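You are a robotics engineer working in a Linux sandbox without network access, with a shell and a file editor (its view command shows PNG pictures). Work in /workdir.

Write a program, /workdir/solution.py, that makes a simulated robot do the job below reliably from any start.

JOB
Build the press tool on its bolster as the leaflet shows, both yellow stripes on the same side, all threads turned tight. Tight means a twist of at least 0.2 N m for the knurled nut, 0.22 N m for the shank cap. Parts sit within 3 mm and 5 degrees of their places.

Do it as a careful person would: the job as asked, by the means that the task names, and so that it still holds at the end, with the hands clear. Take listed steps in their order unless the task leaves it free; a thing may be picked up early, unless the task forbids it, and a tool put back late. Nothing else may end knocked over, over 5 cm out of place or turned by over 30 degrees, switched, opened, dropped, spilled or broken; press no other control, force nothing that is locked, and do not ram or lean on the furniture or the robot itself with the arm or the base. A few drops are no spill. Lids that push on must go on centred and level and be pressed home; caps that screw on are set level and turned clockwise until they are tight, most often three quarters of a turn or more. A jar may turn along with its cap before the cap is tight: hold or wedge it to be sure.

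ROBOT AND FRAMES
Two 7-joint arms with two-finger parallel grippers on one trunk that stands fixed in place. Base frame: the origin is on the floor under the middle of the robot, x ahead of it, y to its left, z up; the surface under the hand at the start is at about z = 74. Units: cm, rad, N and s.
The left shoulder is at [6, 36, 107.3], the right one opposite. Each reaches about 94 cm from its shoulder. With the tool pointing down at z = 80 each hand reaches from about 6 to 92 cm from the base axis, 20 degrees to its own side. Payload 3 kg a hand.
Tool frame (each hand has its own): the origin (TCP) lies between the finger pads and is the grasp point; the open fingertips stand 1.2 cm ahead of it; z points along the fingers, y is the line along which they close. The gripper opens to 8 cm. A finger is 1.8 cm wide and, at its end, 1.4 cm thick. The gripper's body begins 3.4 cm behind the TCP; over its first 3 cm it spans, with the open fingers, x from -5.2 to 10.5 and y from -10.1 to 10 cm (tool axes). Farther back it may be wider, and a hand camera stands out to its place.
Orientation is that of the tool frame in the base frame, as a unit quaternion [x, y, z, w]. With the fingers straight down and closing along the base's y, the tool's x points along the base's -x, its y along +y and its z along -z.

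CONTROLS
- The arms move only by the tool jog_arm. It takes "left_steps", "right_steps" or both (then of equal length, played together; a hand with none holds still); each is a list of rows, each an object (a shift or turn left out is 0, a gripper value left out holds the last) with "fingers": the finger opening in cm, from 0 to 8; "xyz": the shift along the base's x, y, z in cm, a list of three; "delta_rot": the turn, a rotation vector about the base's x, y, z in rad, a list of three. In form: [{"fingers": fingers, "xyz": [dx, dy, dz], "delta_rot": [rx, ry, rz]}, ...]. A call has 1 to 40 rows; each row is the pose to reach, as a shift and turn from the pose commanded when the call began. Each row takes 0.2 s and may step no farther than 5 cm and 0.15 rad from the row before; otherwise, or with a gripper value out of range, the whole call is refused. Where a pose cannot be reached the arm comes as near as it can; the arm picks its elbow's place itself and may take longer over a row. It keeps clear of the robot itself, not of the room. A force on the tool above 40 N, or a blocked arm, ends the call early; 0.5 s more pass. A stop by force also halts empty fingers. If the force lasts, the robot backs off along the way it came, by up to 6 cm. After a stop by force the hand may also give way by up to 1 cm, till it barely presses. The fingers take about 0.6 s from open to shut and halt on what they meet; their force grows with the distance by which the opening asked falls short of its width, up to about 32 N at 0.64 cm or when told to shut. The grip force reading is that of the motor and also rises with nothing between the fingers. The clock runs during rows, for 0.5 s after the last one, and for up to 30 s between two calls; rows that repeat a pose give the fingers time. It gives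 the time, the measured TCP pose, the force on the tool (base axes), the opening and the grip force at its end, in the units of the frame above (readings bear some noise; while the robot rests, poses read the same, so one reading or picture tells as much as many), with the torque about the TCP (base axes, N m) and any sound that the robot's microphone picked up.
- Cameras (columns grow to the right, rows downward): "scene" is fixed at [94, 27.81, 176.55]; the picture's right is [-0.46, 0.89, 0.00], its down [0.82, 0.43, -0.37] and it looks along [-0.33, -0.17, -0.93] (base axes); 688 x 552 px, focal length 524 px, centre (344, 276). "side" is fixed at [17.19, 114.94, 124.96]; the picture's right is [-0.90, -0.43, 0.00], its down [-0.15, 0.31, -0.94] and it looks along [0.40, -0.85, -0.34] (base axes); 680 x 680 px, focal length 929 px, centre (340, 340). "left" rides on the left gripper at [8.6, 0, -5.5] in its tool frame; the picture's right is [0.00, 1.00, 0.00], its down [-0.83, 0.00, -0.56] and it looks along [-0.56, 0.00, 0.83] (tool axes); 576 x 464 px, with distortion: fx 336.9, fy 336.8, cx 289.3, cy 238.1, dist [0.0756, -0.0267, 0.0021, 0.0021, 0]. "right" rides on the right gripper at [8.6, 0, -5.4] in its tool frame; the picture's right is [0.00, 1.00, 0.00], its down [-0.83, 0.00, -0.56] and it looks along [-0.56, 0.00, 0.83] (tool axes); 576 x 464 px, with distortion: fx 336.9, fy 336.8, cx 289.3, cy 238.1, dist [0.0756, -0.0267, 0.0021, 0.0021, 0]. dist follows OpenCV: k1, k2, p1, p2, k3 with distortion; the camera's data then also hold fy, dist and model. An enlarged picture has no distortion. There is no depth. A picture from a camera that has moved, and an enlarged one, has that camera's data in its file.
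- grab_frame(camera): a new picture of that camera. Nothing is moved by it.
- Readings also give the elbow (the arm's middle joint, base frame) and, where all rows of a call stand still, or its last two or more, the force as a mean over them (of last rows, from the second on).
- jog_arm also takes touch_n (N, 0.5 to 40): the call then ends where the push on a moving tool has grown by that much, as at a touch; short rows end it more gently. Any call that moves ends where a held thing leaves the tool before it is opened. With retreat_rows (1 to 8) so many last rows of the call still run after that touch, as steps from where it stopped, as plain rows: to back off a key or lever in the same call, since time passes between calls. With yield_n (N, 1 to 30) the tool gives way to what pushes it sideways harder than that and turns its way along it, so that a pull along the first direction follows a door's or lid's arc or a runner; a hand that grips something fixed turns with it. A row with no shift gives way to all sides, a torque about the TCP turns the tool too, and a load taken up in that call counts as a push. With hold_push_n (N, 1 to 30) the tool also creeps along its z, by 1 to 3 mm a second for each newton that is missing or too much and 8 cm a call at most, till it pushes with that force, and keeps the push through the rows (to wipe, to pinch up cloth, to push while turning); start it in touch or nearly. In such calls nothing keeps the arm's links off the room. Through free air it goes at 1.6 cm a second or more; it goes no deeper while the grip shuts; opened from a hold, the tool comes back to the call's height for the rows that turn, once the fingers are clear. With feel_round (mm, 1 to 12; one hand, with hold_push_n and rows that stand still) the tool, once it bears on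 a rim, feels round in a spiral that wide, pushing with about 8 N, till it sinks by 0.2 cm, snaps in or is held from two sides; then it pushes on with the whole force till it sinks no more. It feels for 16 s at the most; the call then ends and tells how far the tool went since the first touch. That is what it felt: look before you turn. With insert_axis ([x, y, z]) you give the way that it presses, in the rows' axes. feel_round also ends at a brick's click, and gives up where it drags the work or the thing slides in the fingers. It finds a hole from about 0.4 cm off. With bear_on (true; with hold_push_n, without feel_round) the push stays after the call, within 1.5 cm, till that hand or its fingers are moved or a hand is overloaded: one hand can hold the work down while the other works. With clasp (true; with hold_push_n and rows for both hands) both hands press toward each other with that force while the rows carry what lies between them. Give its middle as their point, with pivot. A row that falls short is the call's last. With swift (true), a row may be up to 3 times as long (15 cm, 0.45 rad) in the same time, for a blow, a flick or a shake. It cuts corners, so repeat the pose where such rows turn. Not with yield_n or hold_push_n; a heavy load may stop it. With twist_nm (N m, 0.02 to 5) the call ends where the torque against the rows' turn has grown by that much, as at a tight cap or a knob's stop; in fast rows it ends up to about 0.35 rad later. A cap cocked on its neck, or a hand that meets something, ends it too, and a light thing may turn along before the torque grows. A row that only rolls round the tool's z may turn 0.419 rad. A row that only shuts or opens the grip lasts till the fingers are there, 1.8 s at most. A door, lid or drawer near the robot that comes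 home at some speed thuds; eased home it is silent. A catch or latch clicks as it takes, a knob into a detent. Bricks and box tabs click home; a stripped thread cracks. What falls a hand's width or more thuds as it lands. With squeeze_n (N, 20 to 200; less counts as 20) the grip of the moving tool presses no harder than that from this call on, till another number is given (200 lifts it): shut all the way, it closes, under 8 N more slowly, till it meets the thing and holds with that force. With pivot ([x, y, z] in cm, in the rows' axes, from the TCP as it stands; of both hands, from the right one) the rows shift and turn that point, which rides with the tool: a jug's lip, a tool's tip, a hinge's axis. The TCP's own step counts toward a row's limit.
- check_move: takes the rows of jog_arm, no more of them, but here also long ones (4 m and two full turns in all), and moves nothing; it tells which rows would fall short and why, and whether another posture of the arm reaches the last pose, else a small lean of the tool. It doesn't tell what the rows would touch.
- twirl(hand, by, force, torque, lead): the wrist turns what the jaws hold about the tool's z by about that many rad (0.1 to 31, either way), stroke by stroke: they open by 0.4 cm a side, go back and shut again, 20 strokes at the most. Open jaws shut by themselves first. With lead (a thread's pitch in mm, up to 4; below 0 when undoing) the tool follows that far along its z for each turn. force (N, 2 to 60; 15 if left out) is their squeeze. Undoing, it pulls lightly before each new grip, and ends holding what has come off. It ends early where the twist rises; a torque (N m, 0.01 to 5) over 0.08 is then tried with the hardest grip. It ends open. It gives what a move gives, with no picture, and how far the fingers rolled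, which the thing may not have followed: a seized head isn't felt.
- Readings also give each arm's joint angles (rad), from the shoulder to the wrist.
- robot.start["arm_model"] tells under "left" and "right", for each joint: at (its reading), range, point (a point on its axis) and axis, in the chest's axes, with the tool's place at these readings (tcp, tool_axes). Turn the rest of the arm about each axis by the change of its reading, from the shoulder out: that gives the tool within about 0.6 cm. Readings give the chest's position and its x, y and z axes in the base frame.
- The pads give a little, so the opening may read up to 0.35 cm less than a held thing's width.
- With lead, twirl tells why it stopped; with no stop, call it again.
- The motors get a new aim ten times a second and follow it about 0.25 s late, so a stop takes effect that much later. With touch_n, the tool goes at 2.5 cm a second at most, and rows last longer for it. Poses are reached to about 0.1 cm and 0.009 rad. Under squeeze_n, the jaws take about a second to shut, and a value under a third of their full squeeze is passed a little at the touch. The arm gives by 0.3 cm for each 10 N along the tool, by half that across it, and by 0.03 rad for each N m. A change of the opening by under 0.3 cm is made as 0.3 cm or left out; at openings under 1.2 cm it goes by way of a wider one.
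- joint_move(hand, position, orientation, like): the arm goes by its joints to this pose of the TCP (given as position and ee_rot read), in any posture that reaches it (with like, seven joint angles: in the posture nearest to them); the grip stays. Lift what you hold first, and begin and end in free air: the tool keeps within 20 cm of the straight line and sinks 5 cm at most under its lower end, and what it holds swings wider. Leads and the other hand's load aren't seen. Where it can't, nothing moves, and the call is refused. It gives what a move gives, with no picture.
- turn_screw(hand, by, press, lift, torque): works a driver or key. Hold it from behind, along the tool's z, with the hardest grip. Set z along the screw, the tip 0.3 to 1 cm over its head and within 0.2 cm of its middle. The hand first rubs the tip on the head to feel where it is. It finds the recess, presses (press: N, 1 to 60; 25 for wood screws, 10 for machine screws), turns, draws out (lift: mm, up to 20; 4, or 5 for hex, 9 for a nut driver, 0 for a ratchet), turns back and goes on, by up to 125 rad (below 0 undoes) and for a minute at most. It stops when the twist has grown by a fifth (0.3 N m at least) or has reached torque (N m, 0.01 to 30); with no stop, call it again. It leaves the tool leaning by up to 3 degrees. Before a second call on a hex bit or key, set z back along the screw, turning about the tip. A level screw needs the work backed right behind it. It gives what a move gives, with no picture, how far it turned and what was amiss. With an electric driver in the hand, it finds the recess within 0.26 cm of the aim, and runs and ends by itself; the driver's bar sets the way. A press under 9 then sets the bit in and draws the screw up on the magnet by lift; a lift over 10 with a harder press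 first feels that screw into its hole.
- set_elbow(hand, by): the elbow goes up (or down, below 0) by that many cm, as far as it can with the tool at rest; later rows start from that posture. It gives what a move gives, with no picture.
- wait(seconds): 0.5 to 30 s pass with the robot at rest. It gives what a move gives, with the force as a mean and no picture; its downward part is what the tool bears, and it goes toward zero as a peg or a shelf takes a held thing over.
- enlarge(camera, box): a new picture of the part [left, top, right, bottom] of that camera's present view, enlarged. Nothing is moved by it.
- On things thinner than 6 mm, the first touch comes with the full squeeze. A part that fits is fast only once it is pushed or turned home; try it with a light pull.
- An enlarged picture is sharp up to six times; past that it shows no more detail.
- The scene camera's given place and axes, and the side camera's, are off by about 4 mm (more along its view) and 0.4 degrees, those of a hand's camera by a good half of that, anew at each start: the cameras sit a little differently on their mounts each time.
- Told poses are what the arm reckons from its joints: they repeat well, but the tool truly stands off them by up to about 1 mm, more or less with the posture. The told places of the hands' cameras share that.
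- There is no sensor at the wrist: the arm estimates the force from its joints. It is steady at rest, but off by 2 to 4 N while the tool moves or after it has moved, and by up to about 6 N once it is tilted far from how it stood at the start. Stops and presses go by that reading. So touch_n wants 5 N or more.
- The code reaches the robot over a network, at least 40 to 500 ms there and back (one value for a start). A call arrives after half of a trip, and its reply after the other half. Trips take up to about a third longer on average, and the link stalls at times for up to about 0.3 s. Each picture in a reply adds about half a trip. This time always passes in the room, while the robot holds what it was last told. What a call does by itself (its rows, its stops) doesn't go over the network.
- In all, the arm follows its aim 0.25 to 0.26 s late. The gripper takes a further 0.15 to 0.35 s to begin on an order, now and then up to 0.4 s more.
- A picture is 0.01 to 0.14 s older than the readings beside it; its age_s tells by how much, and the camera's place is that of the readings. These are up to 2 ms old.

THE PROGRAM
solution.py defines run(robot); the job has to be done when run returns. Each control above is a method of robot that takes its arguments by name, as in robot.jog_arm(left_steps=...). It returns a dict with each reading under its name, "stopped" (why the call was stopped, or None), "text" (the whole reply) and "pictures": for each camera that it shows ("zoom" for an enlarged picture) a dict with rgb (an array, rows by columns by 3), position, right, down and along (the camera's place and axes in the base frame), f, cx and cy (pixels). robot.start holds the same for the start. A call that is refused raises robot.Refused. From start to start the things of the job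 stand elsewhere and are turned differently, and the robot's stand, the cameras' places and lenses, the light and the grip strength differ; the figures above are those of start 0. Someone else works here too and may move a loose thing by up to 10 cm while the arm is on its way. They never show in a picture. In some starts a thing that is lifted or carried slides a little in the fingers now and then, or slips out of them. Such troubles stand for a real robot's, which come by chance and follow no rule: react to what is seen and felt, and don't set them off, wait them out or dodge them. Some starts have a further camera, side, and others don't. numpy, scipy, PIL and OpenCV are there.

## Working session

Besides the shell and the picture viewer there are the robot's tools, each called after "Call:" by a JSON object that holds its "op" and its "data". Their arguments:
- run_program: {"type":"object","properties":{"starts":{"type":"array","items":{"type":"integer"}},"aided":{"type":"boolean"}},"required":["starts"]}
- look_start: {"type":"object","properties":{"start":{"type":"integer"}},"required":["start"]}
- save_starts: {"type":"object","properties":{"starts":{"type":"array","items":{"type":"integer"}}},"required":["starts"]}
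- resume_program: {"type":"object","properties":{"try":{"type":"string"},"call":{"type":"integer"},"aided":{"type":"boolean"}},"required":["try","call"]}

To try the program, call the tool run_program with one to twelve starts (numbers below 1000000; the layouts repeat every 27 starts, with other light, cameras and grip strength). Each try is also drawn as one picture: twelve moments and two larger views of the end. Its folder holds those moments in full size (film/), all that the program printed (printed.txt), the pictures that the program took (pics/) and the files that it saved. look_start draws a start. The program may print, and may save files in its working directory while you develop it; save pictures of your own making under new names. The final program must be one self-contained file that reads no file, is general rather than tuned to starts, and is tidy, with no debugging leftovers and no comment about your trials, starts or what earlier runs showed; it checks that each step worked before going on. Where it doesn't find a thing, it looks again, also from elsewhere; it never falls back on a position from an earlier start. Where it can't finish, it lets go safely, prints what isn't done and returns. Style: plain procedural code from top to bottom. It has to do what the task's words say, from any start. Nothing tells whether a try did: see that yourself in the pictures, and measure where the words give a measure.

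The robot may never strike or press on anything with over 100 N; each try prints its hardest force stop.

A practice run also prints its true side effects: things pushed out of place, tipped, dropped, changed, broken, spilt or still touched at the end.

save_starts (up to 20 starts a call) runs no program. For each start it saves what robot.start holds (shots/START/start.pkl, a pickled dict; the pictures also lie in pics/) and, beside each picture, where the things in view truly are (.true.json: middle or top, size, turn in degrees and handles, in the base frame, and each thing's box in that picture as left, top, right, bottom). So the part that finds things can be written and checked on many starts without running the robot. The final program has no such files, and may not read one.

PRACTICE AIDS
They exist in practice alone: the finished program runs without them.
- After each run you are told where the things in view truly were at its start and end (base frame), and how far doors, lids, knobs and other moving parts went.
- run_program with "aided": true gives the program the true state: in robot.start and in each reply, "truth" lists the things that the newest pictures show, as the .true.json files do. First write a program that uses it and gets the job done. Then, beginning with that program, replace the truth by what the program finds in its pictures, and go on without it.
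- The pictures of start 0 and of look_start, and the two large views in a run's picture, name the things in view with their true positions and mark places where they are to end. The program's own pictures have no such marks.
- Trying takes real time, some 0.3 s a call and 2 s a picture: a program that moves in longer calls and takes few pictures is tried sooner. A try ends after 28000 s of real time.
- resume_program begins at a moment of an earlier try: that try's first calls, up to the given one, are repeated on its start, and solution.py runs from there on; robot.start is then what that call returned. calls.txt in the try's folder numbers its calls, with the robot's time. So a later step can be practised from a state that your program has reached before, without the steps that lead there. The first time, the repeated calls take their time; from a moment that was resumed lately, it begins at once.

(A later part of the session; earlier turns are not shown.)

```bash
cd /workdir && wc -l src/*.py && cat src/6_plan.py
```

```text
  242 src/1_shapes.py
  165 src/2_fit.py
  118 src/3_arm.py
   48 src/4_look.py
  207 src/5_survey.py
  234 src/6_plan.py
  356 src/7_handle.py
  117 src/8_job.py
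 1487 total


# ---------------------------------------------------------------- planning grips

# For each kind: the TCP's height over the part's foot, and the widths at which the fingers can take it,
# by the turn of the tool against the part.
GRIPS = {
    "dowel": (4.0, {0: 1.0}), "die plate": (1.32, {0: 5.6, np.pi: 5.6}),
    "large button": (1.8, {0: 2.2}), "small button": (1.8, {0: 1.4}),
    "guide": (1.3, {0: 5.6, np.pi: 5.6, np.pi / 2: 2.2, -np.pi / 2: 2.2}),
    "stripper": (1.3, {0: 5.6, np.pi: 5.6}), "nut": (1.6, {0: 2.45}), "pillar": (10.3, {0: 1.6}),
    "spring": (5.3, {0: 2.8}), "punch plate": (1.35, {0: 5.2, np.pi: 5.2}),
    "thick punch": (7.8, {0: 1.9}), "thin punch": (7.8, {0: 1.2}), "cap": (4.6, {0: 2.5}),
}
TILTS = np.radians([0, 6, -6, 12, -12, 18, -18, 23, -23, -27, -31, -36])
YAWS = np.arange(36) * np.pi / 18
TIP, PAD_HALF = 1.2, 0.88
WRIST_BEHIND, WRIST_ASIDE, ARM_LENGTH = 20.7, 8.8, 71.94
PLAY = 0.6


def box_points(xs, ys, zs):
    """Points on the surface of a box."""
    points = grid(*[np.linspace(low, high, int(np.ceil((high - low) / step)) + 1)
                    for (low, high), step in ((xs, 0.6), (ys, 0.6), (zs, 1.5))])
    return points[((points == points.min(0)) | (points == points.max(0))).any(1)]


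HAND_POINTS = np.vstack([
    box_points((-1.8, 1.8), (-10.1, 10.1), (-8.5, -3.4)), box_points((-2.9, 2.9), (-10.1, 10.1), (-10, -8.5)),
    box_points((-5.2, -1.8), (-1.8, 1.8), (-9, -4.5)), box_points((4.5, 7.3), (-1.0, 1.0), (-8.5, -7.0)),
    box_points((7.3, 10.6), (-1.7, 1.7), (-7.7, -4.5))])
FINGER_POINTS = np.vstack([
    box_points((-0.9, 0.9), (0, 1.45), (-0.6, TIP)), box_points((-1.05, 1.05), (0.8, 2.7), (-3.4, -1.2))])


def open_for(width):
    return min(8.0, width + 2 * PLAY)


def wrist_of(hand, pose):
    """Where the middle of the wrist is when the tool has this pose."""
    hub = carry(pose, (0, 0, -WRIST_BEHIND))
    toward = rig.shoulder[hand] - hub
    toward -= pose[:3, 2] * (toward @ pose[:3, 2])
    return hub + WRIST_ASIDE * toward / norm(toward)


def strain(hand, pose):
    """How near the arm is to its limits in this pose; infinite if it is beyond them."""
    spare = ARM_LENGTH - norm(wrist_of(hand, pose) - rig.shoulder[hand])
    roll = abs(lean_and_yaw(hand, pose)[1] - bearing(hand, pose[:3, 3]) + SIDE_OF[hand] * ROLL_MIDDLE)
    if spare < 0.35 or roll > 2.7:
        return np.inf
    return 0.5 * max(0, 2.5 - spare) ** 2 + 4 * max(0, roll - 1.8) ** 2 + 0.03 * roll


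def room_for(points, radii, things):
    """The least gap between spheres and the things, taken as solid down to the table."""
    gap = np.inf
    for thing in things:
        local = carry(inv(thing.pose), points)
        beyond = np.maximum(local[:, 2] - HEIGHT[thing.kind], norm(local[:, :2], axis=1) - RADIUS[thing.kind])
        near = beyond - radii < 2
        for piece in SHAPES[thing.kind] if near.any() else ():
            if piece[0] != "bore":
                side = outside_outline(piece, local[near])
                over = np.maximum(local[near, 2] - piece[7], -2 - local[near, 2])
                distance = np.hypot(np.maximum(side, 0), np.maximum(over, 0)) + np.minimum(np.maximum(side, over), 0)
                gap = min(gap, (distance - radii[near]).min())
    return gap


def cost_of(hand, pose, opening, things):
    """How awkward and cramped the tool pose is; infinite if it is out of reach or meets something."""
    cost = strain(hand, pose) + strain(hand, raised(pose, 14)) / 4
    if cost == np.inf:
        return cost
    fingers = carry(pose, np.vstack([(FINGER_POINTS + (0, opening / 2, 0)) * (1, side, 1) for side in SIDES]))
    if room_for(fingers + (0, 0, 0.25), np.zeros(len(fingers)), things) < 0.2:
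        return np.inf
    wrist = wrist_of(hand, pose)
    forearm = (rig.shoulder[hand] - wrist) / norm(rig.shoulder[hand] - wrist)
    links = np.vstack([carry(pose, [(0, 0, -z) for z in (14.5, 18, 22)]), wrist + np.outer([0, 5, 10], forearm)])
    points = np.vstack([fingers + (0, 0, 1.2), carry(pose, HAND_POINTS), links])
    radii = np.r_[np.zeros(len(points) - 6), 5.0, 5.5, 5.5, 6.0, 6.0, 6.0]
    gap = min(room_for(points, radii, things), (points[:, 2] - radii).min() - bench.height)
    return cost + 3 * max(0, 1.2 - gap) ** 2 if gap > 0.2 else np.inf


def tips_below(tool):
    """How far the lowest corner of the fingertips is below the TCP."""
    return -TIP * tool[2, 2] + PAD_HALF * abs(tool[2, 0])


def way_of(grip, width, cost, skew=0.0, rest=np.eye(4), lean=np.eye(4)):
    """A way to carry a part. grip is the tool's pose in the part's frame, width what the fingers meet, and skew the
    angle by which they turn the part as they close. rest is the pose against its goal in which the part ends up,
    and lean the pose against that one in which it is let go."""
    return SimpleNamespace(grip=grip, width=width, cost=cost, skew=skew, rest=rest, lean=lean)


def grips_of(kind, tilt, rough=False):
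    """The ways to hold a standing part with that tilt. Rough grips, askew or with the fingers wide open,
    only do for setting it down elsewhere."""
    height, widths = GRIPS[kind]
    if height < 2:
        height += tips_below(hand_pose((0, 0, 0), 0, tilt)) - TIP
    ways = [(yaw, width, 0, 0) for yaw, width in widths.items()]
    if rough and kind not in ROUND:
        ways += [(yaw, width / np.cos(skew) + 2 * PAD_HALF * np.tan(abs(skew)), skew, 18 * abs(skew))
                 for yaw, width in widths.items() for skew in (-0.44, -0.22, 0.22, 0.44)]
        ways += [(np.pi / 2 * side, 7.6, 0, 3) for side in SIDES if kind in ("die plate", "stripper")]
    return [way_of(hand_pose((0, 0, height), yaw, tilt), width, cost + 12 * abs(tilt), skew)
            for yaw, width, skew, cost in ways]


def rightings_of(kind, pose):
    """The ways to tip a fallen part a quarter turn toward upright: the hand meets it leaning over one end, and swings
    till it is near enough to drop onto the other. Failing those, it is only laid down where there is more room."""
    toward = pose[:2, 2 if is_sideways(pose) else 0]
    heading = turn((0, 0, np.arctan2(toward[1], toward[0])))
    half_length, half_width, depth = extents_of(kind, heading.T @ pose[:3, :3])
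    width = GRIPS[kind][1][0] if kind in ROUND else 2 * half_width
    lying = frame((half_length, 0, depth)) @ inv(frame(middle_of(kind, pose), heading)) @ pose
    tipping = np.arctan2(depth, half_length)
    ways = []
    for angle, short, cost in ((np.pi / 2, 0, 0), (np.pi / 2, tipping / 4, 1), (np.pi / 2, tipping / 2, 2), (0, 0, 30)):
        end = nudge([0, 0, 0, 0, -angle, 0]) @ lying
        rest = np.eye(4) if is_upright(end) else frame((0, 0, end[2, 3]), end[:3, :3])
        for yaw, tilt in grid([0, np.pi], [*TILTS, *np.radians([-41, -46, -50, 27])]):
            tool = hand_pose((max(half_length, 2 * half_length - 1.2), 0, 0), yaw, tilt)
            tool = raised(tool, max(depth, 2 * depth - 2.4, tips_below(tool) + 0.1))
            swing = nudge([0, 0, 0, 0, short - angle, 0])
            swing = raised(swing, max(0, tips_below(swing @ tool) + 0.1 - (swing @ tool)[2, 3]))
            last_tilt = np.arccos(np.clip(-(swing @ tool)[2, 2], -1, 1))
            if last_tilt < 0.95 and width < 7.7:
                ways.append(way_of(inv(lying) @ tool, width, cost + 6 * (tilt ** 2 + last_tilt ** 2),
                                   rest=rest, lean=inv(end) @ swing @ lying))
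    return ways


def ways_to_carry(kind, pose, rough):
    if is_upright(pose):
        return [way for tilt in TILTS for way in grips_of(kind, tilt, rough)]
    return rightings_of(kind, pose) if rough else []


def best_turn(hand, kind, pose, grip, width, things):
    """The cheapest tool pose for a grip on a part, and its cost. A round one that stands may be met from any side."""
    poses = [pose @ level(0, 0, 0, yaw) @ grip for yaw in (YAWS if kind in ROUND and not is_sideways(pose) else [0])]
    costs = [cost_of(hand, tool, open_for(width), things) for tool in poses]
    return min(costs), poses[int(np.argmin(costs))]


def plan_carry(kind, start, goal, things, hands=HANDS):
    """The best way for one hand to take a part from the start to the goal, or None."""
    best = None
    for way in sorted(ways_to_carry(kind, start, goal[2, 3] < bench.height + 0.4), key=lambda way: way.cost):
        if best and way.cost >= best.total:
            break
        for hand in hands:
            pick_cost, pick = best_turn(hand, kind, start @ level(0, 0, 0, way.skew), way.grip, way.width, things)
            if pick_cost < np.inf:
                put_cost, put = best_turn(hand, kind, goal, way.rest @ way.lean @ way.grip, way.width, things)
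                total = way.cost + pick_cost + put_cost
                if total < (best.total if best else np.inf):
                    best = SimpleNamespace(hand=hand, pick=pick, put=put, goal=goal, total=total, **vars(way))
    return best


def free_spots(kind, things):
    """A few places on the table, well apart, where a part can be set down; the roomiest first."""
    spots = grid(np.arange(54, 75, 2.0), np.arange(-40, 41, 2.0), [bench.height])
    gaps = np.min([outside_outline(piece, carry(inv(thing.pose), spots)) - 0.3 * piece[7]
                   for thing in things for piece in SHAPES[thing.kind]], 0) - RADIUS[kind]
    merit = np.where(gaps > 0.8, np.minimum(gaps, 7) - 0.04 * np.abs(spots[:, 1]), -np.inf)
    chosen = []
    while len(chosen) < 8 and merit.max() > -np.inf:
        chosen.append(spots[merit.argmax()])
        merit[norm(spots - chosen[-1], axis=1) < 7] = -np.inf
    return chosen


def plan_stopover(kind, start, goal, things):
    """A carry to a free place on the table from which the part can go on to the goal, or None."""
    if not any(best_turn(hand, kind, start @ level(0, 0, 0, way.skew), way.grip, way.width, things)[0] < np.inf
               for way in ways_to_carry(kind, start, True) for hand in HANDS):
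        return None
    best, least = None, np.inf
    for rank, spot in enumerate(free_spots(kind, bench.things)):
        for yaw in YAWS[:1] if kind in ROUND else YAWS[::4]:
            onward = plan_carry(kind, level(*spot, yaw), goal, things)
            there = onward and plan_carry(kind, start, level(*spot, yaw), things)
            if there and there.total + 2 * onward.total + 0.5 * rank < least:
                best, least = there, there.total + 2 * onward.total + 0.5 * rank
        if least < 30 and rank >= 2:
            break
    return best


def plan_press(kind, pose, things):
    """The hand and the tool pose at which the shut fingertips bear on the middle of a part's top."""
    options = []
    for tilt in TILTS:
        touch = hand_pose((0, 0, HEIGHT[kind]), 0, tilt) @ frame((-PAD_HALF * np.sign(tilt), 0, -TIP))
        for hand in HANDS:
            for yaw in YAWS:
                tool = pose @ level(0, 0, 0, yaw) @ touch
                options.append((cost_of(hand, tool, 0, things) + 12 * abs(tilt) + (hand != bench.hand), hand, tool))
        cost, hand, tool = min(options, key=lambda option: option[0])
        if cost < 12 * abs(tilt) + 2:
            break
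    check(cost < np.inf, f"no hand can press on the {kind}")
    return hand, tool


def plan_strokes(kind, pose, things):
    """The hand, its first pose and the clockwise stroke with which a threaded part is best turned."""
    options = []
    for tilt in TILTS:
        way = grips_of(kind, tilt)[0]
        for hand in HANDS:
            tools = [pose @ level(0, 0, 0, yaw) @ way.grip for yaw in YAWS]
            costs = np.array([cost_of(hand, tool, open_for(way.width), things) for tool in tools])
            for count in (17, 13, 10, 7, 5):
                worst = np.max([np.roll(costs, shift) for shift in range(count + 1)], 0)
                cost = worst.min() + 12 * abs(tilt) + 30 / count + (hand != bench.hand)
                options.append((cost, hand, tools[worst.argmin()], count * YAWS[1]))
        cost, hand, tool, stroke = min(options, key=lambda option: option[0])
        if cost < 12 * abs(tilt) + 4:
            break
    check(cost < np.inf, f"no hand can turn the {kind}")
    return hand, tool, stroke
```

```bash
cd /workdir && cat t_plan.py && cat dev.py && cat src/8_job.py
```

```text
from dev import *
import time,sys,copy
S0=list(SHAPES['bolster'])
for s in map(int,sys.argv[1:]):
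    SHAPES['bolster'][:]=S0; HEIGHT['bolster']=7
    fake(s); bench.things=[SimpleNamespace(kind=k,pose=T) for k,T in pickle.load(open(f'lay/{s}.pkl','rb'))]; bench.bolster=[t for t in bench.things if t.kind=='bolster'][0]; out=[]; t0=time.time()
    tl=lambda h,T:int(round(np.degrees(np.arcsin(-T[2,0]))))
    for kind,at in STEPS:
        seat=bench.bolster.pose@level(*at); goal=raised(seat,.8*(kind in SUNK))
        try:
          for k in range(6):
            parts=[t for t in bench.things if t.kind==kind]
            if not parts: break
            p,th=min([(plan_carry(kind,t.pose,goal,others_than(t)),t) for t in parts],key=lambda x:x[0].total if x[0] else 1e9)
            if p:
                if p.total>4.5: out.append('%s:%s%d(%.0f)'%(kind,p.hand[0],tl(p.hand,p.pick),p.total))
                bench.things=others_than(th); break
            th,p=plan_detour(parts,goal); out.append('DETOUR %s %s%d(%.0f)'%(th.kind,p.hand[0],tl(p.hand,p.pick),p.total)); th.pose=p.goal
          if kind in PITCH:
            h,T,st=plan_strokes(kind,seat,bench.things)
            if st<2.9 or tl(h,T): out.append('turn %s %s%d %.1f'%(kind,h[0],tl(h,T),st))
          if kind in PUSH_FITS:
            h,T=plan_press(kind,seat,bench.things)
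            if tl(h,T): out.append('press %s %d'%(kind,tl(h,T)))
        except Trouble as e: out.append('FAIL '+str(e))
        build_on(kind,at)
    print(s,'%.0fs'%(time.time()-t0),', '.join(out),flush=True)
"""dev helpers (not part of the final program)"""
from lib import *
from scipy import ndimage
import lib,pickle,os
np.set_printoptions(precision=3,suppress=True,linewidth=200)
NAME={'die set bolster':'bolster','guide pillar':'pillar','dowel pin':'dowel','strip guide':'guide','urethane spring':'spring','die plate':'die plate','stripper plate':'stripper','punch plate':'punch plate','small die button':'small button','large die button':'large button','thin punch':'thin punch','thick punch':'thick punch'}
def parse(things): return [(NAME.get(t['name'],t['name']),level(*t['centre'][:2],t['foot_top_z'][0],np.radians(t['yaw']))) for t in things]
def rep(h,tag=''):
    r=rig.readings; print(tag,'t',r['t'],'p',r[h+'_position'],'F',r[h+'_contact_force'],'T',r[h+'_ft_torque'],'w',r[h+'_gripper_width'],r[h+'_grasp_force'],'stop',r['stopped'],'|',' '.join(l for l in r['text'].split('\n') if not l.startswith(('left','right','chest','t:'))))
def p6(T): return np.r_[T[:3,3],np.degrees(Rotation.from_matrix(T[:3,:3]).as_rotvec())].round(3)
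def draw(view,items,name=None):
    im=view.rgb[:,:,::-1].copy()
    for shape,T in items:
        P=visible_edges(shape,T,view,[o for o in items if o[1] is not T])[0]
        if len(P):
            for u in project(view,carry(T,P)): 
                if np.abs(u).max()<3000: cv2.circle(im,tuple(int(v) for v in u*16),16,(0,0,255),-1,cv2.LINE_AA,4)
    if name: cv2.imwrite(name,im)
    return im
import json
def saved_truth(s):
    T={}
    for c in ('scene','left','right','side'):
        f=f'/workdir/shots/{s}/pics/000_{c}.true.json'
        if os.path.exists(f):
            for t in json.load(open(f))['things']: T[t['name'],tuple(t['centre'])]=t
    return parse(T.values())
def fake(s):
    class R: start=pickle.load(open(f'/workdir/shots/{s}/start.pkl','rb'))
    set_up(R); return R
def things_from(W):
    L=[SimpleNamespace(kind=k,pose=T,done=False) for k,T in W]
    p=[T for k,T in W if k=='thick punch'][0]
    L.append(SimpleNamespace(kind='rack',pose=p@level(-10,0,-.8),done=False)); return L
def load_view(run,n,hand):
    j=json.load(open(f'/workdir/runs/{run}/pics/{n:03d}_zoom.json')); j['rgb']=cv2.imread(f'/workdir/runs/{run}/pics/{n:03d}_zoom.png')[:,:,::-1].copy()
    v=as_view(j,rig.correction[hand]); v.tool=v.camera@inv(rig.mount[hand]@rig.correction[hand]); return v
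def load_state(tag):
    b,r=pickle.load(open('/workdir/state_%s.pkl'%tag,'rb')); bench.__dict__.update(b); rig.__dict__.update(r)
def load_note(f):
    d=pickle.load(open(f,'rb')); v=d['view']; rgb=cv2.imdecode(v.pop('jpg'),1)
    v=SimpleNamespace(**v); v.rgb=rgb; v.tones=cv2.GaussianBlur(20*np.sqrt(rgb.astype(np.float32)+8),(0,0),.8); d['view']=v
    return SimpleNamespace(**d)
NAME.update({'knurled nut':'nut','shank cap':'cap'})
def load_step(run,n):
    b,r,s,h,c=pickle.load(open(f'/workdir/runs/{run}/step{n:02d}.pkl','rb')); bench.__dict__.update(b); rig.__dict__.update(r); SHAPES['bolster'][:]=s; HEIGHT['bolster']=h; return c


# ---------------------------------------------------------------- the job

# How loath to stand a pin on the bare table.
WOBBLY = {"dowel": 0.2, "thick punch": 0.3, "pillar": 0.5, "thin punch": 4}


def fetch(kind, at):
    """Picks up a part for this place. One that can't go there in one carry is first set down elsewhere,
    and so is what stands in its way."""
    for _ in range(10):
        parts = things_of(kind)
        check(parts, f"no {kind} is to be seen")
        seat = bench.bolster.pose @ level(*at)
        goal = raised(seat, 0.8 * (kind in SUNK))
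        plans = [(plan_carry(kind, part.pose, goal, others_than(part)), part) for part in parts]
        plan, part = min(plans, key=lambda pair: pair[0].total if pair[0] else np.inf)
        if plan and kind == "punch plate":  # In the fingers it hides the bolster, so that is measured first.
            use(plan.hand)
            fly(plan.hand, raised(plan.put, ENTRY[kind] + 2), fingers=8)
            sight(plan.hand, bench.bolster, 0.8)
        take(*((part, plan) if plan else plan_detour(parts, goal)))
        if rig.load and plan:
            return
        if rig.load:
            set_down(rig.load.put @ inv(rig.load.lean @ rig.load.grip), rig.load.put)
    raise Trouble(f"the {kind} can't be brought to its place")


def plan_detour(parts, goal):
    """A thing to set down elsewhere, with the plan for it: one of the parts, or what blocks it."""
    choices = []
    for part in parts:
        near = sorted((thing for thing in others_than(part) if thing.kind in GRIPS),
                      key=lambda thing: norm(thing.pose[:2, 3] - part.pose[:2, 3]) - HEIGHT[thing.kind])[:5]
        choices += [(part, blockers) for count in range(4) for blockers in combinations(near, count)]
    for part, blockers in sorted(choices, key=lambda choice: sum(1 + WOBBLY.get(thing.kind, 0) for thing in choice[1])):
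        rest = [thing for thing in others_than(part) if not any(thing is blocker for blocker in blockers)]
        plan = plan_stopover(part.kind, part.pose, goal, rest)
        if plan and not blockers:
            return part, plan
        for blocker in blockers if plan else ():
            place = bench.bolster.pose @ level(*dict(STEPS)[blocker.kind])
            plan = plan_stopover(blocker.kind, blocker.pose, raised(place, 6), others_than(blocker))
            if plan:
                return blocker, plan
    raise Trouble(f"no hand can get at the {parts[0].kind}")


def see_home(kind, at):
    """Sees to it that the part on the bolster sits home, and is tight if it has a thread."""
    due = kind in PITCH or kind in PUSH_FITS
    for attempt, force in enumerate((30, 38, 45, 45, 45)):
        if not due:
            bench.over = height_over(bench.hand, kind, at)
            check(bench.over < np.inf, f"the {kind} is not seen on the bolster")
            if bench.over < SEATED + 0.03 * attempt:
                return
        if kind in PITCH:
            tighten(kind, at)
        else:
            press_home(kind, at, force)
        due = kind in PUSH_FITS and bench.over > SEATED and attempt < 3
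    raise Trouble(f"the {kind} stays {bench.over:.1f} cm over its place")


def do_step(kind, at, still_needed):
    """Builds a part in. If too few of its kind lie on the bench, one may be on the bolster already."""
    if bench.over < np.inf or len(things_of(kind)) < still_needed:
        hand, tool = plan_press(kind, bench.bolster.pose @ level(*at), bench.things)
        use(hand)
        fly(hand, raised(tool, 7), fingers=8)
        bench.over = min(bench.over, height_over(hand, kind, at))
    if bench.over == np.inf:
        fetch(kind, at)
        put_on(at)
    see_home(kind, at)
    build_on(kind, at)
    bench.over = np.inf


def get_clear():
    """Puts back what a hand still holds, and parks both hands."""
    order("wait", seconds=1)
    if rig.load and reading(rig.load.hand, "gripper_width") > 0.3:
        rig.load.lean = np.eye(4)
        set_down(rig.load.home, rig.load.pick)
    rig.load = None
    for hand in HANDS:
        if reading(hand, "gripper_width") < 7.7:
            set_fingers(hand, open_for(reading(hand, "gripper_width")))
        park(hand)


def run(robot):
    set_up(robot)
    for hand in HANDS:
        calibrate(hand)
    steps, troubles = list(STEPS), []
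    while steps and len(troubles) < 16 and troubles.count(len(steps)) < 5:
        try:
            get_clear()
            survey(steps if bench.over == np.inf else steps[1:])
            while steps:
                kind, at = steps[0]
                log("==== step", len(STEPS) - len(steps), kind, "t", rig.readings["t"], "call", _CALLS[0])  #D
                save_step(len(STEPS) - len(steps))  #D
                do_step(kind, at, sum(step[0] == kind for step in steps))
                steps.pop(0)
        except (Trouble, robot.Refused) as trouble:
            print(f"Trouble at the {steps[0][0]}: {trouble}")
            log("!!!! TROUBLE", steps[0][0], trouble, "t", rig.readings["t"], "call", _CALLS[0])  #D
            troubles.append(len(steps))
    with suppress(Trouble, robot.Refused):
        get_clear()
    print("Not built in: " + ", ".join(kind for kind, _ in steps) if steps else "The press tool is built.")
```

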